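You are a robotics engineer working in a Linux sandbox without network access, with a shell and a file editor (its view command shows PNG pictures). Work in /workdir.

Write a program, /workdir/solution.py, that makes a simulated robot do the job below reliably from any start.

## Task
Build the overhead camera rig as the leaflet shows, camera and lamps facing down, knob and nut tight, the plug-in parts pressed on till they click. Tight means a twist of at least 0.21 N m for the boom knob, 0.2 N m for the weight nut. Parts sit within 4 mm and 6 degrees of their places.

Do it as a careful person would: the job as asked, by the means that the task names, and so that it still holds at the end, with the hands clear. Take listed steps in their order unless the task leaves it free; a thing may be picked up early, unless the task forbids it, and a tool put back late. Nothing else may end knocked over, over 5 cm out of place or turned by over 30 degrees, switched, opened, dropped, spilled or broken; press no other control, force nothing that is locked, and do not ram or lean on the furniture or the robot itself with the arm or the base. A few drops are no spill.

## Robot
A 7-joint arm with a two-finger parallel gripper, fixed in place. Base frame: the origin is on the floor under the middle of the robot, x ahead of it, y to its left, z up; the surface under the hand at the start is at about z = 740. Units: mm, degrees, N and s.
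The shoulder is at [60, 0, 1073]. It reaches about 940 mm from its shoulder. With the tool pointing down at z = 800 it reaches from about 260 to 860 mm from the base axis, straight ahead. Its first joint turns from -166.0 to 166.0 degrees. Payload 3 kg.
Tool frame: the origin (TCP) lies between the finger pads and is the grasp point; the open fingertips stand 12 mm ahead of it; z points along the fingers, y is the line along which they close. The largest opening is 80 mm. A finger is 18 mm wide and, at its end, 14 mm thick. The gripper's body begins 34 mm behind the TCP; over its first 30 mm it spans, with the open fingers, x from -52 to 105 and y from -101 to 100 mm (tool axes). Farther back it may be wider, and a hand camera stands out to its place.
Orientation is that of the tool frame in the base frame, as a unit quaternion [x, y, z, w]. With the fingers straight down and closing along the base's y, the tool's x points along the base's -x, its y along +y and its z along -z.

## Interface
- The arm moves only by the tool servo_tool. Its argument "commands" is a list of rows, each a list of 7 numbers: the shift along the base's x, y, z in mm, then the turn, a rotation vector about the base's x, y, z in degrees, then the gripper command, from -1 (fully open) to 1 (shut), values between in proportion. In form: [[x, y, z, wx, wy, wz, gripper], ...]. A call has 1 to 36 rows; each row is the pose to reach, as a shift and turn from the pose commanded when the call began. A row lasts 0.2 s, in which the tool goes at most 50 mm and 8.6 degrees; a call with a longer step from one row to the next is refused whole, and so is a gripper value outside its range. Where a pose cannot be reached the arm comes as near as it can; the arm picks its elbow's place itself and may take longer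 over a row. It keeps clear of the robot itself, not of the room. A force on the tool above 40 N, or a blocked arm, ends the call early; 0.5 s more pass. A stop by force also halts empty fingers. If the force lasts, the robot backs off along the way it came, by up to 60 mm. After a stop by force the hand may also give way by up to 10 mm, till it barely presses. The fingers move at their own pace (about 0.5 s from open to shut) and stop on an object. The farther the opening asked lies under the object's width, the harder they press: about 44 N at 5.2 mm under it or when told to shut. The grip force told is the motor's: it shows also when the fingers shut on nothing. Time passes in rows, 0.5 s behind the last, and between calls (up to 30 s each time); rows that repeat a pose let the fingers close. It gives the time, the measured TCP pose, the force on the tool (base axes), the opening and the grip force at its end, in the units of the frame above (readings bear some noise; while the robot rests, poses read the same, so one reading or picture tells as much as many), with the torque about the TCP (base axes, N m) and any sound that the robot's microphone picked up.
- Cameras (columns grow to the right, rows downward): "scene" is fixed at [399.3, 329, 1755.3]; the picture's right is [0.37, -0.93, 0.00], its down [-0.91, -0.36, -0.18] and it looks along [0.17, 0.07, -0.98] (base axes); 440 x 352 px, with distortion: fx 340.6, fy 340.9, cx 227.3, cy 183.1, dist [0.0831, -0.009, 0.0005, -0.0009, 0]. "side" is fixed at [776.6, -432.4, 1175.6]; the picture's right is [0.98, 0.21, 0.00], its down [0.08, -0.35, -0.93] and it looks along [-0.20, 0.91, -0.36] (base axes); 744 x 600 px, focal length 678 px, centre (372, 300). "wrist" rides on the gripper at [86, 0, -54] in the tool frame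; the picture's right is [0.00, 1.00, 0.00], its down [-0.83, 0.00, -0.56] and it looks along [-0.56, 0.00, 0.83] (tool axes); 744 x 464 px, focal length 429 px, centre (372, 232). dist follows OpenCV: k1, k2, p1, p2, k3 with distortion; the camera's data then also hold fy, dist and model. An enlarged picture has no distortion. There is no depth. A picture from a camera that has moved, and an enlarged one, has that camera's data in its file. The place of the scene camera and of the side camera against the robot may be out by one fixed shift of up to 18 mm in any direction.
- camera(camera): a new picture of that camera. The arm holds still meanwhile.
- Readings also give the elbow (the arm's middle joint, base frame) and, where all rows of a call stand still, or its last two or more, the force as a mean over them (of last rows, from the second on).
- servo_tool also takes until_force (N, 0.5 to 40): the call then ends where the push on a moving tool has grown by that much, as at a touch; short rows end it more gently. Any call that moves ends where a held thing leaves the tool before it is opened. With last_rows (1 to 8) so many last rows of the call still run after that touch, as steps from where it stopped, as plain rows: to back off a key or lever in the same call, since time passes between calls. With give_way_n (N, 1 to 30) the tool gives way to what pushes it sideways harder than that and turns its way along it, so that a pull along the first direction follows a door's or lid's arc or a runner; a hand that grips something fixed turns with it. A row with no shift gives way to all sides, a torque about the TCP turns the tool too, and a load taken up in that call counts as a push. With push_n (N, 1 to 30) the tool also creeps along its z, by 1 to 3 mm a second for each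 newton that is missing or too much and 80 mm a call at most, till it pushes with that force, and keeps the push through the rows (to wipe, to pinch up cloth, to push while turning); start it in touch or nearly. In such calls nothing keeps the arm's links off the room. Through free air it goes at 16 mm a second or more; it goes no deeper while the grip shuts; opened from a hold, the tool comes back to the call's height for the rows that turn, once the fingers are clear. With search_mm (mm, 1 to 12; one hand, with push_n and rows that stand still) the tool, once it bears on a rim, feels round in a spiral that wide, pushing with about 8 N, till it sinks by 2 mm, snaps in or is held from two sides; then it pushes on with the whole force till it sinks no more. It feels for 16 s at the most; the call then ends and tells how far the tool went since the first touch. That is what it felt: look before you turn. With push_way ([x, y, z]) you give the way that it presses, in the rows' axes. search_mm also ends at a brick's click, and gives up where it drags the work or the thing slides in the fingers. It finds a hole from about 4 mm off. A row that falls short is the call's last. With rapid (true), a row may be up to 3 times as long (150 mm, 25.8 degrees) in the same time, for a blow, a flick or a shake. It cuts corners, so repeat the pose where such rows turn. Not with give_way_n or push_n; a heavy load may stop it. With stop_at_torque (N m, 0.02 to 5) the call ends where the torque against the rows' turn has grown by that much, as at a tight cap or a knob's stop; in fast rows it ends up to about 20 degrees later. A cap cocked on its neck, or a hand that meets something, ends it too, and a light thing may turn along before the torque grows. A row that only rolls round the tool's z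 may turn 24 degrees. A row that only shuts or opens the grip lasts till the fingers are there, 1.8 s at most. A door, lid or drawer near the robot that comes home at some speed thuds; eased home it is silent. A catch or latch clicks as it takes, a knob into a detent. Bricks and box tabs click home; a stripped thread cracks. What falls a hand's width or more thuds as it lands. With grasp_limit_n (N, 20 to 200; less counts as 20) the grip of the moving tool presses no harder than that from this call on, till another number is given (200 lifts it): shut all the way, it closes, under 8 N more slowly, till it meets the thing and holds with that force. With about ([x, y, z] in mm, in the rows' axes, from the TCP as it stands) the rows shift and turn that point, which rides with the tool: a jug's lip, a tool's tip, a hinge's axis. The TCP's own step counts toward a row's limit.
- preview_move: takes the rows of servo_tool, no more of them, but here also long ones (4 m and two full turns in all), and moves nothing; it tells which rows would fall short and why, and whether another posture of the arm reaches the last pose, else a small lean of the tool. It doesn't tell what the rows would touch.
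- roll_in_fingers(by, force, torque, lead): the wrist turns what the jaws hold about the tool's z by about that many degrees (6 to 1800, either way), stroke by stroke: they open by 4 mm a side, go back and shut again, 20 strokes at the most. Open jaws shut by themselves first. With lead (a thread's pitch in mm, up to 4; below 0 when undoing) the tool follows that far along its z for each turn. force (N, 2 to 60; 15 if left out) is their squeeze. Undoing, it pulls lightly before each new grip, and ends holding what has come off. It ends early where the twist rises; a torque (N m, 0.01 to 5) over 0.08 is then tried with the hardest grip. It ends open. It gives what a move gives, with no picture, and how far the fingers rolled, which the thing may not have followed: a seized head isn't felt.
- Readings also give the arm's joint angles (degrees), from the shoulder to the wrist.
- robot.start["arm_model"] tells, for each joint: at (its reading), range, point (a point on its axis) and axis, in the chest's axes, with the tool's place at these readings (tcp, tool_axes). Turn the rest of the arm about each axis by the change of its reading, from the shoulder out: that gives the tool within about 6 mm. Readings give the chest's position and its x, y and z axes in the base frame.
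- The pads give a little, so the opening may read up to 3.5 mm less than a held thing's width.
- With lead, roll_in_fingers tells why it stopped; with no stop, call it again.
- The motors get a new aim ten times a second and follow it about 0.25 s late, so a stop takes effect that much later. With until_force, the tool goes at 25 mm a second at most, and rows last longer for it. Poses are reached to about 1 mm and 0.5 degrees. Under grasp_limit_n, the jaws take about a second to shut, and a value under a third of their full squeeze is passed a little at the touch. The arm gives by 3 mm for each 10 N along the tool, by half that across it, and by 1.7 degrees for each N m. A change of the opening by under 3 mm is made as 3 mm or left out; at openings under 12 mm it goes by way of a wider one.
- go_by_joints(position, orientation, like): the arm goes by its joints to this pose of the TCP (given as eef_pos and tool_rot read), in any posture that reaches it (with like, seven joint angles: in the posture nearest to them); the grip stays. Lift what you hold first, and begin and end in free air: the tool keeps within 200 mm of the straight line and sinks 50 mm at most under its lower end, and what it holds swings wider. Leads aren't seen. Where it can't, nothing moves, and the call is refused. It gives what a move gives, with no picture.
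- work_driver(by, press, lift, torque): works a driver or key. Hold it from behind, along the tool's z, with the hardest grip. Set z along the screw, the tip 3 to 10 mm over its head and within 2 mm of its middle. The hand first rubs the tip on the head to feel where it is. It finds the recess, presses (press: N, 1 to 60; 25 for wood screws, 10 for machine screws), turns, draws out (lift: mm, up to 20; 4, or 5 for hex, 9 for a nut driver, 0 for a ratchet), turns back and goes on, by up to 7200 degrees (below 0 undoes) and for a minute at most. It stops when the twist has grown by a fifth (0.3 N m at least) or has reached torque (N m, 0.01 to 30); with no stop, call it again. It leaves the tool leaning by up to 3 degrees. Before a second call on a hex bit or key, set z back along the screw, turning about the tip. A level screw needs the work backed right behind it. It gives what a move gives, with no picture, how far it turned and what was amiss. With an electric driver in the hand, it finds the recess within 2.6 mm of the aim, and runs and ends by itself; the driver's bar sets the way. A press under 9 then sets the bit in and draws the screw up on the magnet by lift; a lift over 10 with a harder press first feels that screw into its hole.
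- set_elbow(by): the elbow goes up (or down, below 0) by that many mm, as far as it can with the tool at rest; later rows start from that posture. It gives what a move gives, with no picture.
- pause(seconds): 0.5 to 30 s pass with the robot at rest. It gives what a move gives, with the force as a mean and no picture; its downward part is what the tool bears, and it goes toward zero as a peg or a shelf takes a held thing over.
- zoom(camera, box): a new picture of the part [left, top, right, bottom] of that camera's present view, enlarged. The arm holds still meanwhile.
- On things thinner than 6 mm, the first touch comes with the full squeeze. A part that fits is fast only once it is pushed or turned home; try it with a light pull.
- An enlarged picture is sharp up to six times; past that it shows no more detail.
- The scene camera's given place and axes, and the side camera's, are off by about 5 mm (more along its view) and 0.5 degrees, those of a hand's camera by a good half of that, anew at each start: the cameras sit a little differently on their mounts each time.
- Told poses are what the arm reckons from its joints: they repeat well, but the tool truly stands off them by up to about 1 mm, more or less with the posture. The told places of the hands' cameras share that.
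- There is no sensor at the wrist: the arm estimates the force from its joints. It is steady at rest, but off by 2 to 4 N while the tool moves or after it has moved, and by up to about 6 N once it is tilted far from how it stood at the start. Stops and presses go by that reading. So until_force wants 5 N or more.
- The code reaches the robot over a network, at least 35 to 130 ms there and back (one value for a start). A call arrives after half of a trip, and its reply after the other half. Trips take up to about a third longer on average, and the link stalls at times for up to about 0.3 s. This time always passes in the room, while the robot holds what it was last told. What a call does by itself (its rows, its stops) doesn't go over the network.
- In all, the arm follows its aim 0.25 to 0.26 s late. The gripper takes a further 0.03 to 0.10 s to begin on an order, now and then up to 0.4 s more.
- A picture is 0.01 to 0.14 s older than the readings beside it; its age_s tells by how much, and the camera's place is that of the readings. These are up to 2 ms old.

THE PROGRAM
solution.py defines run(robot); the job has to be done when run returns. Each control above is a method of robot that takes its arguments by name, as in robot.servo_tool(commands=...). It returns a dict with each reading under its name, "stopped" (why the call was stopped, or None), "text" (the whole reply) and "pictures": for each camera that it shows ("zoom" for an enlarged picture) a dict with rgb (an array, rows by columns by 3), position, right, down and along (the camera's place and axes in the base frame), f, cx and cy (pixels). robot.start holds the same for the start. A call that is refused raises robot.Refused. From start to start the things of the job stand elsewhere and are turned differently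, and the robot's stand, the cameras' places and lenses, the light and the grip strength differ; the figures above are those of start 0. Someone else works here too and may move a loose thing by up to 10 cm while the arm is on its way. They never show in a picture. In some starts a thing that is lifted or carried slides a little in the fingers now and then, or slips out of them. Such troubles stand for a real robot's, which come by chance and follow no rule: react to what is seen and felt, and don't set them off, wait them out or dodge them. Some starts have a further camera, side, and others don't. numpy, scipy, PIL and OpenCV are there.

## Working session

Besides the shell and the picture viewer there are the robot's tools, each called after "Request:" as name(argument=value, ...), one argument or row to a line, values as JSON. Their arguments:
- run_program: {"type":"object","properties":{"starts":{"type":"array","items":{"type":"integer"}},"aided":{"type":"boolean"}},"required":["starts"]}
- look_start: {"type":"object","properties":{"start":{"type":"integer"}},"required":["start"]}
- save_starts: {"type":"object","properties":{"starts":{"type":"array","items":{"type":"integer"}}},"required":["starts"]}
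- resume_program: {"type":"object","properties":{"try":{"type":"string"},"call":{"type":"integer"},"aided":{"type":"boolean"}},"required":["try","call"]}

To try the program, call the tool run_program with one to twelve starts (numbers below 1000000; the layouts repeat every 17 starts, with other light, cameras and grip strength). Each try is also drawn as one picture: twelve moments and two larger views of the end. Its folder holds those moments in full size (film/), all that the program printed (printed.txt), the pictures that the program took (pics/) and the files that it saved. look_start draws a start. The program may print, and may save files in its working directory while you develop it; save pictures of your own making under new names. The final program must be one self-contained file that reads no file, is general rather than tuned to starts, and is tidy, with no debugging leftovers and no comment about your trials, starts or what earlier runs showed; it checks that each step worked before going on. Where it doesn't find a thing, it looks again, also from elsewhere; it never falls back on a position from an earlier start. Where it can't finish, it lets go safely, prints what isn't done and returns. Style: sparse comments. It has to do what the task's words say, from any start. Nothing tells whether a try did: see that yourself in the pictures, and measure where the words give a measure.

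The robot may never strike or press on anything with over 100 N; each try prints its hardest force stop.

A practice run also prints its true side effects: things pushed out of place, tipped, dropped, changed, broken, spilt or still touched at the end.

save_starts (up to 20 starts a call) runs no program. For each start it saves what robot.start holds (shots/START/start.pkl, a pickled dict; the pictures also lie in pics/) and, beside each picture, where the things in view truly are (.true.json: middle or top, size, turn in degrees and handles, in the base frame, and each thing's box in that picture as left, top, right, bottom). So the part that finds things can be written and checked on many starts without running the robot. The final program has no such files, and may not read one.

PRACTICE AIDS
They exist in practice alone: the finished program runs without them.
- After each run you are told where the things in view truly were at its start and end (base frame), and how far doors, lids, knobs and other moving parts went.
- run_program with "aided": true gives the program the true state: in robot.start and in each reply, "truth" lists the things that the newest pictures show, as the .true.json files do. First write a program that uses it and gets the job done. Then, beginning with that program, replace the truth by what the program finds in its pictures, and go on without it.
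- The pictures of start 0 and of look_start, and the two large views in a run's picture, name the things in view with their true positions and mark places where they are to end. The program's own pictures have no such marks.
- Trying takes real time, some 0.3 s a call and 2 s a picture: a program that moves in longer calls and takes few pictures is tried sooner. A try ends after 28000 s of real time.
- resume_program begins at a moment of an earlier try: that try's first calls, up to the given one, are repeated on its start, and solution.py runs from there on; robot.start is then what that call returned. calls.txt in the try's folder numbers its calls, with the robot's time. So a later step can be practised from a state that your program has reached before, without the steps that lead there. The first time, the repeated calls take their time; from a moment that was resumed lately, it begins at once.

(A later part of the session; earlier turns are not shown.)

```bash
cd /workdir && cat dev/k_job.py
```

```text
PITCH, TWIST, THREAD, SQUASH = 1.25, 0.38, 7.5, 12


class Handler(Scout):
    """Picks parts up and puts them down."""

    def __init__(self, robot):
        super().__init__(robot)
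        self.site, self.carried, self.way_out, self.whim = None, None, Z, 0

    def future(self):
        """The parts that are yet to come on the rig, at their places."""
        poses = assembled(self.parts, self.base.T if self.base.built else self.site)
        return [(part.kind.shape, T) for part, T in poses.items() if not part.built]

    def stand(self, part, poses, lead=None, more=()):
        return Stand(self.chain, self.bench, part.kind, poses, [*self.things(part), *more], lead, self.whim)

    def creep(self, tool, step=4.0):
        """A slow straight move that gives up at a touch."""
        for _ in range(3):
            self.arm.line(tool, step, until_force=7)
            if not self.arm.stopped:
                return self.arm.reach(tool, step)
        if gap(self.arm.tool, tool)[0] > 1.5:
            raise Trouble("the hand met something")

    def take(self, part, stance):
        """Grip and lift a part; False if things turn out to lie otherwise than planned for."""
        arm, planned, known = self.arm, part.T, len(self.things())
        self.way_out, arm.sounds = Z, ""
        self.travel(shifted(stance.tool, stance.back), stance.q)
        arm.open(stance.opening)
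        views = [self.look()]
        self.examine(part, views)
        self.refresh(views, part)
        far, angle = gap(*(T @ pose(part.kind.shape.middle) for T in (planned, part.T)))
        if far > 4 or angle > 6 or len(self.things()) < known:
            return False
        self.way_out = unit(stance.back)
        self.creep(shifted(part.T @ inv(planned) @ stance.tool, stance.back * 0.5))
        self.examine(part, views + [self.look()])
        self.creep(part.T @ inv(planned) @ stance.tool)
        arm.open(stance.load.width - SQUASH if part.kind.soft else 0)
        log("grip", part.kind.name, stance.load.width, arm.opening, arm.squeeze, arm.force)  # DEV
        if arm.squeeze < 2 or abs(arm.opening + 0.5 - stance.load.width) > 4 + SQUASH * part.kind.soft:
            arm.open(stance.opening)
            raise Trouble(f"the fingers missed the {part.kind.name}")
        arm.load, self.carried, perched = dataclasses.replace(stance.load, width=arm.opening), part, part.perched
        part.lose(arm.tool[:3, 3])
        self.gauge([self.look()])
        if perched:
            arm.line(shifted(arm.tool, part.lead * Z), 3, until_force=12)
            if arm.stopped:
                part.perched = part.stuck = True
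                self.let_go(part, stance)
                raise Trouble(f"the {part.kind.name} is stuck")
        self.way_out = Z
        arm.line(shifted(arm.tool, stance.lift * Z), 8)
        return True

    def press(self, goal, force, idle, slant=0 * Z):
        """Go down till the hand bears with a force or there is a click; gives the height left above the goal."""
        arm, touch = self.arm, np.inf
        for _ in range(30):
            felt, left = arm.force - idle, arm.tool[2, 3] - goal[2, 3]
            if "snap" in arm.sounds or felt[2] > force or left < -4:
                break
            if felt[2] < 4 and 1.5 < left < touch - 3:
                arm.line(shifted(arm.tool, -(left + 0.5) * Z), 1.2, until_force=6)
                touch = arm.tool[2, 3] - goal[2, 3]
            else:
                side = (felt - felt[2] * slant)[:2]
                arm.shift((*(side - side.clip(-3, 3)) * 0.12, -np.clip((force - felt[2]) / 3, 0.8, 2)))
        log("press", force, arm.force - idle, arm.tool[:3, 3] - goal[:3, 3], arm.sounds)  # DEV
        return arm.tool[2, 3] - goal[2, 3]

    def ease(self, idle):
        """Give way till the hand barely bears on anything."""
        for _ in range(4):
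            felt = self.arm.force - idle
            if np.linalg.norm(felt) > 5:
                self.arm.shift(felt * (0.12, 0.12, 0.35))

    def let_go(self, part, stance):
        arm = self.arm
        part.T, self.way_out = arm.tool @ inv(arm.load.hold), unit(stance.back)
        arm.open(stance.opening)
        arm.line(shifted(arm.tool, stance.back), 10)

    def set_down(self, part, stance):
        """Put the held part on the table."""
        arm = self.arm
        self.travel(shifted(stance.T @ arm.load.hold, (stance.lift + 10) * Z), stance.q)
        self.gauge([self.look()])
        goal = stance.T @ arm.load.hold
        arm.reach(shifted(goal, 12 * Z), 6)
        idle, arm.sounds = arm.force, ""
        if self.press(goal, 5 + 20 * (part is self.base), idle) > 8:
            raise Trouble(f"the {part.kind.name} does not get down on the table")
        self.let_go(part, stance)
        part.T, part.up, part.blocked = stance.T, stance.T[:3, 2], False
        self.bench.claim(*part.item)
        if part.T[2, 2] > 0.99 or part.kind.as_laid_out(part.T):
            self.examine(part, [self.look()])
        else:
            part.lose(apply(part.T, part.kind.shape.middle))

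    def parking(self, part, rest, spot):
        """The stand for a part at a free spot; a lying one points across the arm, which can then lean along it."""
        heading = np.arctan2(rest[1, 2], rest[0, 2])
        if abs(rest[2, 2]) < 0.99:
            yaws = np.radians(self.bearing(spot) + np.array([90, -90, 60, -60, 120, -120])) - heading
        else:
            yaws = np.radians(np.arange(0, 360 / part.kind.symmetry, 30) if part.kind.symmetry else [0])
        poses = [placed(shifted(rest, self.bench.height * Z), (*spot[:2], yaw)) for yaw in yaws]
        inland = self.bench.spots()[1]
        near = cKDTree(np.vstack([apply(T, shape.cloud)[:, :2] for shape, T in self.things(part)]))
        clouds = (apply(T, part.kind.shape.cloud) for T in poses)
        poses = [T for T, P in zip(poses, clouds) if inland(P).min() > 15 and near.query(P[:, :2])[0].min() > 12]
        return poses and self.stand(part, poses, more=[] if part.kind in (BASE, BOOM) else self.future())

    def parkings(self, part, rests, near):
        """Stands for a part at free spots, the best first."""
        spots = parking_spots(self.bench, self.chain.shoulder, self.things(part) + self.future(), part.kind, near)
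        return filter(None, (self.parking(part, rest, spot) for rest, spot in itertools.product(rests, spots)))

    def plan_aside(self, part, patience=1):
        """Stances that set a part down where it is easier to take, more upright if that can be done."""
        source, kind, rests = self.stand(part, [part.T]), part.kind, []
        for rest in sorted(kind.rests, key=lambda r: -r[2, 2]):
            gain = rest[2, 2] - part.T[2, 2]
            rests += [rest] if gain > -0.5 else []
            rests += kind.teeters(rest) if gain > 0.5 and not kind.as_laid_out(part.T) else []
        stands = self.parkings(part, rests, part.T[:3, 3]) if transfer(source, patience=1) else ()
        return next(filter(None, (transfer(source, stand, patience=patience) for stand in stands)), None)

    def move(self, part, stances):
        """Carry out a planned move over the table; False if there is no plan."""
        if stances:  # DEV
            log("aside", part.kind.name, stances[1].T[:3, 3], round(stances[1].T[2, 2]), [round(float(s.cost), 1) for s in stances])  # DEV
        if stances and self.take(part, stances[0]):
            self.set_down(part, stances[1])
        return bool(stances)

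    def unload(self):
        """Put the held part down at a free spot, in one of its ways of resting if that can be done."""
        arm, part = self.arm, self.carried
        for stand in () if arm.load.astray else self.parkings(part, part.kind.rests, arm.tool[:3, 3]):
            if stance := stand.best(arm.load):
                return self.set_down(part, stance)
        for spot in parking_spots(self.bench, self.chain.shoulder, self.things(), part.kind, arm.tool[:3, 3]):
            with contextlib.suppress(NoWay):
                R = turn(Z, self.bearing(spot) - self.bearing(arm.tool[:3, 3])) @ arm.tool[:3, :3]
                self.travel(pose(spot + (2 * part.kind.shape.radius + 60) * Z, R))
                return self.lay_down()
        raise Trouble(f"there is no place to put the {part.kind.name} down")

    def lay_down(self):
        """Lower the held part till it bears on something, and leave it there."""
        arm = self.arm
        arm.line(shifted(arm.tool, (self.bench.height - arm.tool[2, 3]) * Z), 3, until_force=6)
        arm.open(arm.opening + 14)
        self.carried.lose(arm.tool[:3, 3])
        arm.line(shifted(arm.tool, -80 * arm.tool[:3, 2]), 10)

    @contextlib.contextmanager
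    def supposing(self, poses):
        """Plan as if parts had other poses, or none."""
        real = {part: part.T for part in poses}
        for part, T in poses.items():
            part.T = T
        yield
        for part, T in real.items():
            part.T = T

    def stroke(self, group, push):
        """Where the shut fingertips start to push things along, with the posture there; None if there's no room."""
        foot, way = group[0], unit(push)
        own, side = apply(foot.T, foot.kind.shape.cloud[::2]), np.cross(Z, way)
        before, after, span = self.room(), self.bench.room(self.things(*group)), np.ptp(own @ side)
        leans = itertools.product((0, 15, -15, 23, -23, 35, -35, 45, -45), (0, 20, -20, 40, -40))
        leans = sorted(leans, key=lambda pair: np.hypot(*pair))[:-8]
        offsets = (0, 0.22 * span, -0.22 * span) if span > 80 and not foot.built else (0,)
        for offset, (tilt, roll), flip in itertools.product(offsets, leans, (1, -1)):
            R = turn(side, tilt) @ turn(way, roll) @ np.c_[flip * way, -flip * side, -Z]
            tool = pose(apply(foot.T, foot.kind.core) + offset * side - 12 * R[:, 2], R)
            tool[2, 3] += own[:, 2].min() + 2 - hand(0).above(tool[2])
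            if self.chain.posture(tool)[1] > 30:
                continue
            while hand(0).spare(apply(inv(tool), own)) < 3:
                tool = shifted(tool, -3 * way)
            q, back = self.chain.posture(tool)[0], -60 * R[:, 2]
            stops = [(before, s * back) for s in (0, 0.5, 1)] + [(after, s * push) for s in (0.3, 0.6, 1.1)]
            if q is not None and fingers(0).depth(apply(inv(shifted(tool, 15 * way)), own)).max() > 4:
                if all(self.fits(room, shifted(tool, d), q) for room, d in (*stops, (after, push + back))):
                    return tool, q
        return None

    def fits(self, room, tool, q):
        there, strain = self.chain.posture(tool, q, 5)
        return strain < 12 and np.abs(there - q).max() < 45 and room.spare_for(*self.chain.forward(there), 0) > 0

    def slides(self, group, push):
        """Whether things can slide over the table without meeting others."""
        inland, others = self.bench.spots()[1], self.things(*group) + self.bench.boards
        cloud = np.vstack([apply(part.T, part.kind.shape.cloud[::2]) for part in group])
        path = np.vstack([cloud + s * push for s in np.arange(1, 0, -10 / np.linalg.norm(push))])
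        for shape, T in others:
            P = apply(inv(T), path)
            if shape.depth(P[np.linalg.norm(P - shape.middle, axis=1) < shape.radius]).max(initial=0) > 2:
                return False
        foot = cloud[cloud[:, 2] < cloud[:, 2].min() + 25]
        return inland(foot + push / 2).min() > 0 and inland(foot + push).min() > 15

    def pushes(self, part=None):
        """Shifts over the table; for a part those that take it inwards or away from high things, the best first."""
        pushes = np.vstack([far * Rod.spokes(spread(12, 1) + RANDOM.random()) for far in (45, 90, 140)])
        if not part:
            return pushes
        high = np.vstack([apply(T, shape.cloud) for shape, T in self.bench.boards + self.rig(part)])
        P = (apply(part.T, part.kind.shape.corners) + np.vstack([0 * Z, pushes])[:, None])[..., :2]
        reach = np.abs(np.linalg.norm(P.mean(axis=1) - self.chain.shoulder[:2], axis=1) - 550)
        freedom = cKDTree(high[:, :2]).query(P)[0].mean(axis=1).clip(0, 150) - (reach - 150).clip(0)
        gain = (freedom[1:] - freedom[0]) / (np.linalg.norm(pushes, axis=1) + 60)
        return pushes[np.argsort(-gain)[:np.sum(gain > 0.15)]]

    def plan_shove(self, group, pushes, plan=lambda: True):
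        """The first push that can be made and after which there is a plan, with its stroke; or None."""
        for push in pushes if group else ():
            stroke = self.slides(group, push) and self.stroke(group, push)
            with self.supposing({part: shifted(part.T, push) for part in group}):
                if stroke and plan():
                    return push, *stroke
        return None

    def shove(self, group, *planning):
        """Push a part, or the parts of the rig, over the table; False if no push helps."""
        arm, planned = self.arm, self.plan_shove(group, *planning)
        if not planned:
            return False
        foot, (push, tool, q) = group[0], planned
        log("shove", foot.kind.name, push, round(lean(-tool[:3, 2])), tool[:3, 3])  # DEV
        arm.open(0)
        self.way_out = -tool[:3, 2]
        self.travel(shifted(tool, 60 * self.way_out), q)
        self.creep(tool)
        arm.line(shifted(tool, push + 5 * unit(push)), 3, until_force=28 if foot is self.base else 12)
        done = (arm.tool - tool)[:3, 3] * (1, 1, 0) - 5 * unit(push)
        for part in group:
            part.T = shifted(part.T, done)
        arm.line(shifted(arm.tool, -8 * unit(push)), 4)
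        arm.line(shifted(arm.tool, 60 * self.way_out), 10)
        if foot.built:
            self.confirm_rig(self.circle(apply(foot.T, 100 * Z), [(-60, -5), (60, -5)], (300, 370, 440)))
        else:
            foot.lose(apply(foot.T, foot.kind.core))
        return True

    def drag(self, part):
        """Draw in a thing that is too far out to get behind, with the shut fingertips on its top."""
        arm, room, own = self.arm, self.bench.room(self.things(part)), apply(part.T, part.kind.shape.cloud)
        face = own[own[:, 2] > own[:, 2].max() - 1]
        inner = face[np.argsort(np.linalg.norm(face - self.chain.shoulder, axis=1))[:len(face) // 3 + 1]]
        tops = face.mean(axis=0), inner.mean(axis=0)
        pushes = [push for push in self.pushes(part) if self.slides([part], push)]
        for push, top, tilt, yaw in itertools.product(pushes, tops, (15, 25, 35, 45), range(0, 360, 45)):
            R = turn(Z, self.bearing(top)) @ turn(Y, -tilt) @ turn(Z, yaw) @ DOWN
            lowest_tip = -np.sign(R[2].round(2)) * (9, 14, 12)
            tool = pose(top - R @ lowest_tip, R)
            q, stops = self.chain.posture(tool)[0], (50 * Z, 0 * Z, push / 2, push, push + 50 * Z)
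            if q is not None and all(self.fits(room, shifted(tool, d), q) for d in stops):
                log("drag", part.kind.name, push, tilt, yaw, top)  # DEV
< truncated lines 276-333 >

    def aim(self, part, stance):
        """Look at the held part and its seat from close by; gives the seat, turned as the stance has it."""
        arm, parent = self.arm, part.parent
        above = shifted(nearest_alike(part.kind, part.seat, stance.T) @ arm.load.hold, (part.lead + 6) * Z)
        tools = self.lookouts(self.look(), above, stance.q, apply(part.seat, part.lead * Z), parent)
        views = self.look_from(tools, stance.q)
        if not views:
            raise NoWay(f"there is no way to the seat of the {part.kind.name}")
        self.gauge(views)
        self.confirm_rig(views)
        return nearest_alike(part.kind, self.seat_in(views, part), stance.T)

    def seat_in(self, views, part):
        """A part's seat, measured on the nearby edges of what bears it."""
        parent, within = part.parent, (apply(part.seat, part.lead / 2 * Z), 55)
        others = self.rig(parent, part) + ([(part.kind.shape, part.seat)] if part.T is not None else [])
        D, score = fit([parent.item], views, (1, 1, 0.6, 0.3, 0.3, 2), others, (1.2, 0.6, 0.3), within=within)
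        log("aim", round(score, 2), (D @ part.seat - part.seat)[:3, 3], rotvec(D))  # DEV
        return D @ part.seat if score > AGREE else part.seat

    def slant(self, part):
        """The sideways share of a push on a part that keeps the rig from tipping."""
        lever = part.seat[:3, 3] - self.base.T[:3, 3]
        return 0.4 * lever * (1, 1, 0) / max(lever[2], 200)

    def feel(self, idle):
        """Slide the held part round on a rim in a widening spiral; True once it sinks."""
        arm, at = self.arm, 0 * Z
        arm.shift(0.4 * ((arm.force - idle)[2] - 8) * Z)
        top, turns = arm.tool[2, 3], 4.5 * np.sqrt(spread(80, 1))
        for piece in (0.7 * turns[:, None] * Rod.spokes(turns)).reshape(-1, 5, 3):
            arm.follow([shifted(arm.tool, p - at) for p in piece])
            at = piece[-1]
            if arm.tool[2, 3] < top - 1.5:
                log("felt", at)  # DEV
                return True
        arm.shift(-at)
        return False

    def insert(self, part, goal, idle):
        """Let the held part into its seat; False if it stays on the rim or meets nothing."""
        arm, within = self.arm, THREAD + 2.5 if part.kind.joint == "screw" else min(0.6 * part.lead, 4)
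        for force in (8, 12, 11, 11, 11):
            left = self.press(goal, force, idle)
            if "snap" in arm.sounds or left < within:
                return "snap" in arm.sounds or left > -4 or (arm.force - idle)[2] > 4
            if force > 8 and not self.feel(idle):
                break
        return False

    def threaded(self, seat):
        """Whether the held knob or nut is upright on its stud, and has not just tipped or slid in the fingers."""
        sure = self.gauge([self.look()])
        T = inv(seat) @ self.arm.tool @ inv(self.arm.load.hold)
        log("threaded", sure, T[:3, 3], round(lean(T[:3, 2]), 1))  # DEV
        return sure and T[2, 3] < THREAD + 2.5 and lean(T[:3, 2]) < 5

    def put_on(self, part, stance):
        """Bring the held part over its seat, let it in and make it fast."""
        arm, joint = self.arm, part.kind.joint
        seat = self.aim(part, stance)
        self.travel(shifted(seat @ arm.load.hold, (part.lead + 6) * Z), stance.q)
        self.gauge([self.look()])
        goal = seat @ arm.load.hold
        arm.reach(shifted(goal, (part.lead + 3) * Z), 4)
        idle, arm.sounds, part.up = arm.force, "", Z
        entered = self.insert(part, goal, idle)
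        if entered and joint == "snap":
            self.press(goal, 31, idle, self.slant(part))
            part.fast = "snap" in arm.sounds
        self.ease(idle)
        if entered and joint == "screw":
            entered = self.threaded(seat)
        if not entered:
            arm.line(shifted(arm.tool, (goal[2, 3] + part.lead + 10 - arm.tool[2, 3]) * Z), 2, until_force=12)
            if not arm.stopped:
                raise Trouble(f"the {part.kind.name} does not go in")
            part.stuck = True
            self.ease(idle)
        part.perched = True
        if entered and joint == "screw" and lean(-arm.tool[:3, 2]) < 5:
            part.T = arm.tool @ inv(arm.load.hold)
            arm.open(stance.opening)
            self.screw_down(part)
        else:
            self.let_go(part, stance)

    def over(self, part, height, opening):
        """Bring the upright hand over a part on the rig; gives its pose with the TCP at a height on the part."""
        room, options = self.bench.room(self.things(part)), []
        for yaw in range(0, 360, 15):
            tool = pose(apply(part.T, height * Z), turn(Z, yaw) @ DOWN)
            q, strain = self.chain.posture(shifted(tool, 35 * Z))
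            spare = room.spare_for(tool, self.chain.forward(q)[1], opening) if strain < 12 else -np.inf
            if spare > -2:
                options.append((min(spare, 6) - strain - abs(q[6] - self.arm.q[6]) / 60, tool, q))
        if not options:
            return None
        _, tool, q = max(options, key=lambda o: o[0])
        self.way_out = Z
        self.travel(shifted(tool, 35 * Z), q)
        self.arm.open(opening)
        return tool

    def screw_down(self, part):
        """Turn a knob or nut till it is tight; one that went tight before it was down is first undone."""
        arm, lowest = self.arm, part.seat[2, 3] + 15.5
        spot = apply(part.T, 15.5 * Z)
        for by in [-720] * part.fast + [1800] + [900] * 4:
            arm.reach(pose(spot, turn(Z, rotvec(arm.tool[:3, :3] @ DOWN)[2]) @ DOWN), 5)
            arm.roll(by, np.sign(by) * PITCH, TWIST * (1 if by > 0 else 1.5))
            log("roll", arm.stopped, arm.tool[:3, 3] - part.seat[:3, 3], arm.sounds, DEV["tail"])  # DEV
            spot[2] = max(min(arm.tool[2, 3], lowest + THREAD), lowest)
            part.fast = by > 0 and "twist" in str(arm.stopped)
            if by > 0 and arm.stopped:
                break
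        arm.open(part.kind.grips[0][1] + 10)
        arm.line(shifted(arm.tool, 60 * Z), 10)

    def push_home(self, part, tool):
        """Press on a plug-in part, harder than any of them needs; a plain one that never clicks is upside down."""
        arm = self.arm
        self.creep(shifted(tool, 6 * Z))
        idle, heard, arm.sounds = arm.force, arm.sounds, ""
        self.press(tool, 33, idle, self.slant(part))
        part.fast = part.fast or "snap" in heard + arm.sounds
        if (arm.force - idle)[2] > 33 and not part.fast:
            part.fast, part.up = (False, -Z) if part.kind.plain else (True, Z)
        self.ease(idle)
        arm.line(shifted(tool, 50 * Z), 10)

    def judge(self, part, views):
        """Find a part at or just above its seat; it counts as built if it is fast and home."""
        seat, kind, fits = self.seat_in(views, part), part.kind, []
        for up in (0, 4, 8, 14):
            start = shifted(seat, up * Z)
            D, score = fit([(kind.shape, start)], views, (1.5, 1.5, 3, 2, 2, 3), self.rig(part), (2, 1, 0.5))
            fits.append((score - 0.003 * up, D @ start))
        score, T = max(fits, key=lambda f: f[0])
        paint = match(kind, T, uncovered(views, []))
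        off, angle = apply(T, kind.shape.middle) - apply(seat, kind.shape.middle), gap(T, seat)[1]
        log("judge", kind.name, round(score, 2), round(paint, 2), off, round(angle, 1), part.fast)  # DEV
        part.T, part.perched = part.oriented(T), score > (0.35 if paint > 0.3 else 0.7) and off[2] > -4
        home = np.linalg.norm(off) < 3.2 and off[2] < (2.5 if kind.joint == "loose" else 1.5) and angle < 5.5
        part.built = part.perched and part.fast and home
        if part.built:
            found = inv(seat) @ T
            part.T = part.seat @ pose(found[:3, 3] * (1, 1, 0), turn(Z, rotvec(found)[2]))

    def inspect(self, part):
        """Look at a part that should be on its seat, from near by and, if that leaves a doubt, from all round."""
        arm, views = self.arm, [self.look()]
        top = apply(part.seat, part.kind.shape.size[2] * Z)
        views += self.look_from(self.lookouts(views[0], arm.tool, arm.q, top, part), arm.q)
        self.track(views)
        self.judge(part, views)
        if not part.perched or (part.fast and not part.built):
            views += self.circle(top, [(-70, 0), (0, -20), (70, 0)], (180, 240, 300))
            self.confirm_rig(views)
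            self.judge(part, views)
        if not part.perched:
            part.lose(top)
            part.fast = part.kind.joint == "loose"

    def search(self, part):
        """A part that is nowhere on the table may have dropped onto its seat."""
        super().search(part)
        if part.missing and part.parent and part.parent.built:
            part.T = part.seat
            self.inspect(part)
            part.missing = part.T is None

    def advance(self, part):
        """One step towards a part being home."""
        joint, off = part.kind.joint, gap(part.T, part.seat)[0] if part.perched else np.inf
        on_thread = joint == "screw" and (off < THREAD + 2.5 or part.stuck)
        if self.arm.load:
            stance = self.stand(part, [part.seat], part.lead).best(self.arm.load)
            if not stance:
                return self.unload()
            self.put_on(part, stance)
        elif on_thread and self.over(part, 15.5, part.kind.grips[0][1] + 12) is not None:
            self.screw_down(part)
        elif joint == "snap" and off < 3.5 and (tool := self.over(part, part.kind.shape.size[2] + 12, 0)) is not None:
            self.push_home(part, tool)
        elif stance := self.fetch(part):
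            self.put_on(part, stance)
        else:
            return None
        return self.inspect(part)

    def regroup(self, part):
        """Get the hand out of whatever it was doing, and see what became of the part."""
        arm, carried = self.arm, self.carried
        if carried and carried.T is None and not arm.load and not carried.missing:
            carried.lose(arm.tool[:3, 3])
            arm.open(min(carried.kind.grips[0][1] + 12, 80))
        if self.room().spare_for(*self.chain.forward(arm.q), arm.opening, arm.load) < 10:
            arm.line(shifted(arm.tool, 40 * self.way_out), 4, until_force=12)
        if part is carried and part.parent and part.parent.built and not arm.load:
            if part.perched or (part.T is None and np.linalg.norm((part.last - part.seat[:3, 3])[:2]) < 50):
                part.T = part.seat if part.T is None else part.T
                self.inspect(part)

    def persist(self, part, step, done):
        """Repeat a step till it is done, looking for lost parts and recovering from mishaps on the way."""
        searches = misses = 0
        for _ in range(24):
            if done():
                return
            lost, load = [p for p in self.parts if p.T is None and (p is part or not p.missing)], self.arm.load
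            self.whim = 2 * max(misses - 1, 0)
            try:
                if load and (load.astray or self.carried is not part or misses % 3 == 0 or step != self.advance):
                    self.unload()
                elif lost and not load:
                    searches += part.missing
                    self.search(lost[0])
                else:
                    step(part)
            except Trouble as trouble:
                log("TROUBLE", trouble, self.arm.tool[:3, 3].round(), self.arm.opening, self.arm.squeeze)  # DEV
                misses += 4 if isinstance(trouble, NoPlan) else 1
                if misses > 9:
                    raise
                with contextlib.suppress(Trouble):
                    self.regroup(part)
            if searches > 0 and part.missing:
                raise Trouble(f"the {part.kind.name} is not to be seen")
        raise Trouble(f"the {part.kind.name} does not get to its place")

    def choose_site(self, stay=False):
        """Choose where the rig will stand and point, and note the parts that it would put out of reach."""
        best = (np.inf, [], None)
        for S in BASE.alike():
            site = self.base.T @ S
            best = min(best, (*effort(self.chain, self.bench, self.parts, site, best[0]), site), key=lambda b: b[0])
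        stay = stay or best[0] <= 16
        for site in () if stay else roomy_sites(self.bench, self.chain.shoulder, self.things(self.base)):
            work, blocked = effort(self.chain, self.bench, self.parts, site, best[0] - 4)
            best = min(best, (work + 4, blocked, site), key=lambda b: b[0])
        log("site", round(best[0], 1), best[2][:3, 3], best[2][:3, 0], gap(best[2], self.base.T)[0], [p.kind.name for p in best[1]])  # DEV
        self.site = best[2]
        for part in self.parts:
            part.blocked = part in best[1]

    def place_base(self, base):
        if gap(base.T, self.site)[0] < 15:
            base.T, base.built = nearest_alike(BASE, base.T, self.site), True
            return

        def plan():
            return transfer(self.stand(base, [base.T]), self.stand(base, [self.site]))

        if not (self.move(base, plan()) or self.make_room(base, plan)):
            self.choose_site(stay=True)

    def clear_away(self, part):
        part.blocked = self.loosen(part) and part.blocked

    def review(self):
        """Look the whole rig over for parts that have been knocked off."""
        views = self.circle(apply(self.parts[3].T, (70, 0, 20)), [(-70, 0), (0, -20), (70, 0)], (260, 320, 380))
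        self.track(views)
        for part in self.parts[:8:-1] if views else ():
            if not any(p.parent is part and (p.built or p.perched) for p in self.parts):
                self.judge(part, views)
                if not part.built:
                    self.inspect(part)

    def work(self):
        self.survey()
        self.choose_site()
        self.persist(self.base, self.place_base, lambda: self.base.built)
        for part in self.parts:
            with contextlib.suppress(Trouble):
                self.persist(part, self.clear_away, lambda: not part.blocked)
        for _ in range(2):
            for part in self.parts[1:]:
                self.persist(part, self.advance, lambda: part.built)
            self.review()
            if all(part.built for part in self.parts):
                break

    def retire(self):
        """Put down what is held and lift the hand clear."""
        with contextlib.suppress(Trouble):
            if self.arm.load:
                self.unload()
        with contextlib.suppress(Trouble):
            if self.arm.load:
                self.lay_down()
            self.overlook(NEAR_ROW[:1], self.bench.centre)


def run(robot):
    builder = Builder(robot)
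    try:
        builder.work()
    except Exception as trouble:
        print(f"Stopped: {trouble}.")
    builder.retire()
    undone = [part.kind.name for part in builder.parts if not part.built]
    print("Not done: " + ", ".join(undone) if undone else "The rig is built.")
```

Request:
run_program(
  starts=[210,205,206,209,211,212],
)

```text
start 210: the program ran to its end; ended at 1740 s after 909 calls; force stops 0; side effects: none; picture: runs/043_start210/film.png
truly, at the start (base frame, mm): rig base middle [638.0, -175.0, 761.0], turned -90.0 degrees; boom arm middle [777.0, -326.0, 768.0], turned -88.0 degrees; counterweight middle [762.0, 13.0, 745.0], turned -77.0 degrees; counterweight middle [464.0, 142.0, 745.0], turned -161.0 degrees; counterweight middle [687.0, 68.0, 745.0], turned -158.0 degrees; small camera middle [656.0, -13.0, 761.0], turned -43.0 degrees; puck lamp middle [470.0, -17.0, 755.0], turned -12.0 degrees; puck lamp middle [582.0, 42.0, 755.0], turned 4.0 degrees; thick pole middle [400.0, -126.0, 753.0], turned -3.0 degrees; thin pole middle [744.0, 103.0, 796.0], turned -78.0 degrees; boom knob middle [634.0, -462.0, 749.0], turned 46.0 degrees; weight nut middle [539.0, -120.0, 748.0], turned 143.0 degrees; camera battery middle [454.0, -258.0, 749.0], turned -169.0 degrees; plug-in microphone middle [538.0, -392.0, 750.0], turned 128.0 degrees; foam windshield middle [650.0, -552.0, 755.0], turned 5.0 degrees
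truly, at the end (base frame, mm): rig base middle [638.0, -175.0, 761.0], turned -90.0 degrees; boom arm middle [680.0, -175.0, 953.0], turned 0.0 degrees; counterweight middle [568.0, -175.0, 944.0], turned -106.0 degrees; counterweight middle [568.0, -174.0, 964.0], turned 33.0 degrees; counterweight middle [568.0, -174.0, 954.0], turned 126.0 degrees; small camera middle [772.0, -175.0, 938.0], turned 0.0 degrees; puck lamp middle [773.0, -237.0, 938.0], turned -42.0 degrees; puck lamp middle [774.0, -114.0, 938.0], turned 153.0 degrees; thick pole middle [638.0, -175.0, 813.0], turned -90.0 degrees; thin pole middle [638.0, -175.0, 902.0], turned 0.0 degrees; boom knob middle [638.0, -175.0, 954.0], turned -4.0 degrees; weight nut middle [568.0, -175.0, 978.0], turned 91.0 degrees; camera battery middle [772.0, -175.0, 965.0], turned 180.0 degrees; plug-in microphone middle [700.0, -175.0, 963.0], turned -89.0 degrees; foam windshield middle [700.0, -175.0, 984.0], turned 52.0 degrees
The rig is built.

start 205: the program ran to its end; ended at 1849 s after 958 calls; force stops 0; side effects: none; picture: runs/043_start205/film.png
truly, at the start (base frame, mm): rig base middle [646.0, 520.0, 761.0], turned 152.0 degrees; boom arm middle [822.0, 324.0, 768.0], turned -44.0 degrees; counterweight middle [432.0, 587.0, 745.0], turned -31.0 degrees; counterweight middle [448.0, 473.0, 745.0], turned -50.0 degrees; counterweight middle [374.0, 450.0, 745.0], turned -141.0 degrees; small camera middle [502.0, 247.0, 761.0], turned -83.0 degrees; puck lamp middle [382.0, 543.0, 755.0], turned -32.0 degrees; puck lamp middle [582.0, 647.0, 755.0], turned 13.0 degrees; thick pole middle [348.0, 351.0, 753.0], turned -34.0 degrees; thin pole middle [499.0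, 565.0, 796.0], turned -51.0 degrees; boom knob middle [762.0, 174.0, 749.0], turned 107.0 degrees; weight nut middle [687.0, 184.0, 748.0], turned -127.0 degrees; camera battery middle [535.0, 333.0, 749.0], turned 133.0 degrees; plug-in microphone middle [659.0, 63.0, 750.0], turned -88.0 degrees; foam windshield middle [797.0, 131.0, 755.0], turned -125.0 degrees
truly, at the end (base frame, mm): rig base middle [707.0, -56.0, 761.0], turned -165.0 degrees; boom arm middle [697.0, -16.0, 953.0], turned 104.0 degrees; counterweight middle [724.0, -124.0, 964.0], turned 179.0 degrees; counterweight middle [724.0, -124.0, 944.0], turned -171.0 degrees; counterweight middle [724.0, -124.0, 954.0], turned -172.0 degrees; small camera middle [675.0, 74.0, 938.0], turned -75.0 degrees; puck lamp middle [614.0, 59.0, 938.0], turned 162.0 degrees; puck lamp middle [734.0, 90.0, 938.0], turned -47.0 degrees; thick pole middle [707.0, -56.0, 813.0], turned -75.0 degrees; thin pole middle [707.0, -56.0, 902.0], turned -165.0 degrees; boom knob middle [707.0, -56.0, 954.0], turned -165.0 degrees; weight nut middle [724.0, -124.0, 978.0], turned -137.0 degrees; camera battery middle [675.0, 74.0, 965.0], turned -76.0 degrees; plug-in microphone middle [692.0, 4.0, 963.0], turned -34.0 degrees; foam windshield middle [692.0, 4.0, 984.0], turned 143.0 degrees
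The rig is built.

start 206: the program ran to its end; ended at 1948 s after 932 calls; force stops 0; side effects: none; picture: runs/043_start206/film.png
truly, at the start (base frame, mm): rig base middle [638.0, -125.0, 761.0], turned -90.0 degrees; boom arm middle [758.0, -252.0, 768.0], turned -90.0 degrees; counterweight middle [622.0, -336.0, 745.0], turned 76.0 degrees; counterweight middle [702.0, -3.0, 745.0], turned 15.0 degrees; counterweight middle [783.0, 28.0, 745.0], turned -11.0 degrees; small camera middle [410.0, -385.0, 761.0], turned -18.0 degrees; puck lamp middle [605.0, -11.0, 755.0], turned 35.0 degrees; puck lamp middle [537.0, 163.0, 755.0], turned 64.0 degrees; thick pole middle [532.0, -73.0, 753.0], turned 83.0 degrees; thin pole middle [868.0, 106.0, 796.0], turned -92.0 degrees; boom knob middle [677.0, 110.0, 749.0], turned -116.0 degrees; weight nut middle [545.0, 57.0, 748.0], turned 34.0 degrees; camera battery middle [804.0, -81.0, 749.0], turned 124.0 degrees; plug-in microphone middle [561.0, -270.0, 750.0], turned 14.0 degrees; foam windshield middle [514.0, -409.0, 755.0], turned 153.0 degrees
truly, at the end (base frame, mm): rig base middle [641.0, -125.0, 761.0], turned -92.0 degrees; boom arm middle [599.0, -123.0, 953.0], turned 178.0 degrees; counterweight middle [711.0, -127.0, 964.0], turned 110.0 degrees; counterweight middle [711.0, -127.0, 944.0], turned 117.0 degrees; counterweight middle [711.0, -127.0, 954.0], turned 118.0 degrees; small camera middle [506.0, -120.0, 938.0], turned -2.0 degrees; puck lamp middle [503.0, -182.0, 938.0], turned 63.0 degrees; puck lamp middle [508.0, -59.0, 938.0], turned 123.0 degrees; thick pole middle [640.0, -125.0, 813.0], turned -92.0 degrees; thin pole middle [640.0, -125.0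, 902.0], turned 88.0 degrees; boom knob middle [640.0, -125.0, 954.0], turned -104.0 degrees; weight nut middle [711.0, -127.0, 978.0], turned 143.0 degrees; camera battery middle [506.0, -120.0, 965.0], turned -2.0 degrees; plug-in microphone middle [579.0, -123.0, 963.0], turned -169.0 degrees; foam windshield middle [579.0, -123.0, 984.0], turned 31.0 degrees
The rig is built.

start 209: the program ran to its end; ended at 1680 s after 927 calls; force stops 0; side effects: none; picture: runs/043_start209/film.png
truly, at the start (base frame, mm): rig base middle [765.0, -23.0, 761.0], turned -68.0 degrees; boom arm middle [755.0, -262.0, 768.0], turned -90.0 degrees; counterweight middle [618.0, 19.0, 745.0], turned -132.0 degrees; counterweight middle [364.0, 44.0, 745.0], turned 17.0 degrees; counterweight middle [553.0, 98.0, 745.0], turned 92.0 degrees; small camera middle [584.0, -72.0, 761.0], turned 129.0 degrees; puck lamp middle [713.0, 179.0, 755.0], turned -27.0 degrees; puck lamp middle [835.0, 138.0, 755.0], turned -173.0 degrees; thick pole middle [531.0, 219.0, 753.0], turned -164.0 degrees; thin pole middle [705.0, 116.0, 796.0], turned -69.0 degrees; boom knob middle [541.0, -235.0, 749.0], turned 119.0 degrees; weight nut middle [640.0, 108.0, 748.0], turned 91.0 degrees; camera battery middle [516.0, -374.0, 749.0], turned -178.0 degrees; plug-in microphone middle [460.0, -83.0, 750.0], turned 51.0 degrees; foam windshield middle [662.0, -491.0, 755.0], turned -147.0 degrees
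truly, at the end (base frame, mm): rig base middle [764.0, -23.0, 761.0], turned -68.0 degrees; boom arm middle [779.0, -62.0, 953.0], turned -69.0 degrees; counterweight middle [739.0, 42.0, 944.0], turned -4.0 degrees; counterweight middle [739.0, 42.0, 964.0], turned 143.0 degrees; counterweight middle [739.0, 43.0, 954.0], turned 34.0 degrees; small camera middle [812.0, -148.0, 938.0], turned 111.0 degrees; puck lamp middle [754.0, -171.0, 938.0], turned -7.0 degrees; puck lamp middle [869.0, -127.0, 938.0], turned -137.0 degrees; thick pole middle [764.0, -23.0, 813.0], turned -158.0 degrees; thin pole middle [764.0, -23.0, 902.0], turned 112.0 degrees; boom knob middle [764.0, -23.0, 954.0], turned 146.0 degrees; weight nut middle [739.0, 42.0, 978.0], turned 118.0 degrees; camera battery middle [812.0, -148.0, 965.0], turned -69.0 degrees; plug-in microphone middle [786.0, -81.0, 963.0], turned -145.0 degrees; foam windshield middle [786.0, -81.0, 984.0], turned 40.0 degrees
The rig is built.

start 211: the program ran to its end; ended at 1855 s after 965 calls; force stops 0; side effects: none; picture: runs/043_start211/film.png
truly, at the start (base frame, mm): rig base middle [588.0, 286.0, 761.0], turned 51.0 degrees; boom arm middle [810.0, 354.0, 768.0], turned -47.0 degrees; counterweight middle [418.0, 192.0, 745.0], turned 39.0 degrees; counterweight middle [483.0, 384.0, 745.0], turned 114.0 degrees; counterweight middle [671.0, 472.0, 745.0], turned 4.0 degrees; small camera middle [845.0, 37.0, 761.0], turned -11.0 degrees; puck lamp middle [417.0, 558.0, 755.0], turned -48.0 degrees; puck lamp middle [394.0, 490.0, 755.0], turned -163.0 degrees; thick pole middle [583.0, 539.0, 753.0], turned -164.0 degrees; thin pole middle [474.0, 587.0, 796.0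], turned -76.0 degrees; boom knob middle [926.0, 167.0, 749.0], turned 86.0 degrees; weight nut middle [324.0, 358.0, 748.0], turned -71.0 degrees; camera battery middle [800.0, 162.0, 749.0], turned -172.0 degrees; plug-in microphone middle [607.0, 111.0, 750.0], turned -90.0 degrees; foam windshield middle [647.0, 194.0, 755.0], turned -68.0 degrees
truly, at the end (base frame, mm): rig base middle [593.0, 285.0, 761.0], turned 44.0 degrees; boom arm middle [562.0, 257.0, 953.0], turned -138.0 degrees; counterweight middle [645.0, 332.0, 954.0], turned -160.0 degrees; counterweight middle [644.0, 332.0, 944.0], turned 107.0 degrees; counterweight middle [645.0, 332.0, 964.0], turned 15.0 degrees; small camera middle [493.0, 194.0, 938.0], turned 43.0 degrees; puck lamp middle [452.0, 240.0, 938.0], turned 85.0 degrees; puck lamp middle [536.0, 148.0, 938.0], turned 179.0 degrees; thick pole middle [593.0, 285.0, 813.0], turned -47.0 degrees; thin pole middle [593.0, 285.0, 902.0], turned -137.0 degrees; boom knob middle [593.0, 285.0, 954.0], turned -169.0 degrees; weight nut middle [645.0, 332.0, 978.0], turned 99.0 degrees; camera battery middle [493.0, 194.0, 965.0], turned -137.0 degrees; plug-in microphone middle [547.0, 243.0, 963.0], turned 12.0 degrees; foam windshield middle [547.0, 243.0, 984.0], turned -26.0 degrees
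The rig is built.

start 212: the program ran to its end; ended at 1991 s after 1033 calls; force stops 0; side effects: none; picture: runs/043_start212/film.png
truly, at the start (base frame, mm): rig base middle [292.0, -610.0, 761.0], turned -135.0 degrees; boom arm middle [296.0, -801.0, 768.0], turned -134.0 degrees; counterweight middle [414.0, -491.0, 745.0], turned -156.0 degrees; counterweight middle [503.0, -648.0, 745.0], turned -9.0 degrees; counterweight middle [250.0, -417.0, 745.0], turned -41.0 degrees; small camera middle [90.0, -653.0, 761.0], turned 148.0 degrees; puck lamp middle [531.0, -424.0, 755.0], turned 161.0 degrees; puck lamp middle [524.0, -556.0, 755.0], turned 19.0 degrees; thick pole middle [473.0, -703.0, 753.0], turned -152.0 degrees; thin pole middle [593.0, -470.0, 796.0], turned -105.0 degrees; boom knob middle [149.0, -715.0, 749.0], turned -127.0 degrees; weight nut middle [632.0, -576.0, 748.0], turned -29.0 degrees; camera battery middle [91.0, -780.0, 749.0], turned -145.0 degrees; plug-in microphone middle [219.0, -687.0, 750.0], turned -28.0 degrees; foam windshield middle [-9.0, -753.0, 755.0], turned 117.0 degrees
truly, at the end (base frame, mm): rig base middle [291.0, -610.0, 761.0], turned -136.0 degrees; boom arm middle [320.0, -641.0, 953.0], turned -46.0 degrees; counterweight middle [243.0, -560.0, 944.0], turned -125.0 degrees; counterweight middle [243.0, -560.0, 964.0], turned -71.0 degrees; counterweight middle [243.0, -560.0, 954.0], turned 63.0 degrees; small camera middle [384.0, -708.0, 938.0], turned 133.0 degrees; puck lamp middle [339.0, -751.0, 938.0], turned -82.0 degrees; puck lamp middle [429.0, -665.0, 938.0], turned -13.0 degrees; thick pole middle [291.0, -611.0, 813.0], turned -136.0 degrees;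 thin pole middle [291.0, -611.0, 902.0], turned -136.0 degrees; boom knob middle [291.0, -611.0, 954.0], turned 141.0 degrees; weight nut middle [243.0, -559.0, 978.0], turned 6.0 degrees; camera battery middle [384.0, -708.0, 965.0], turned 133.0 degrees; plug-in microphone middle [334.0, -655.0, 963.0], turned 137.0 degrees; foam windshield middle [334.0, -655.0, 984.0], turned -169.0 degrees
The rig is built.
```

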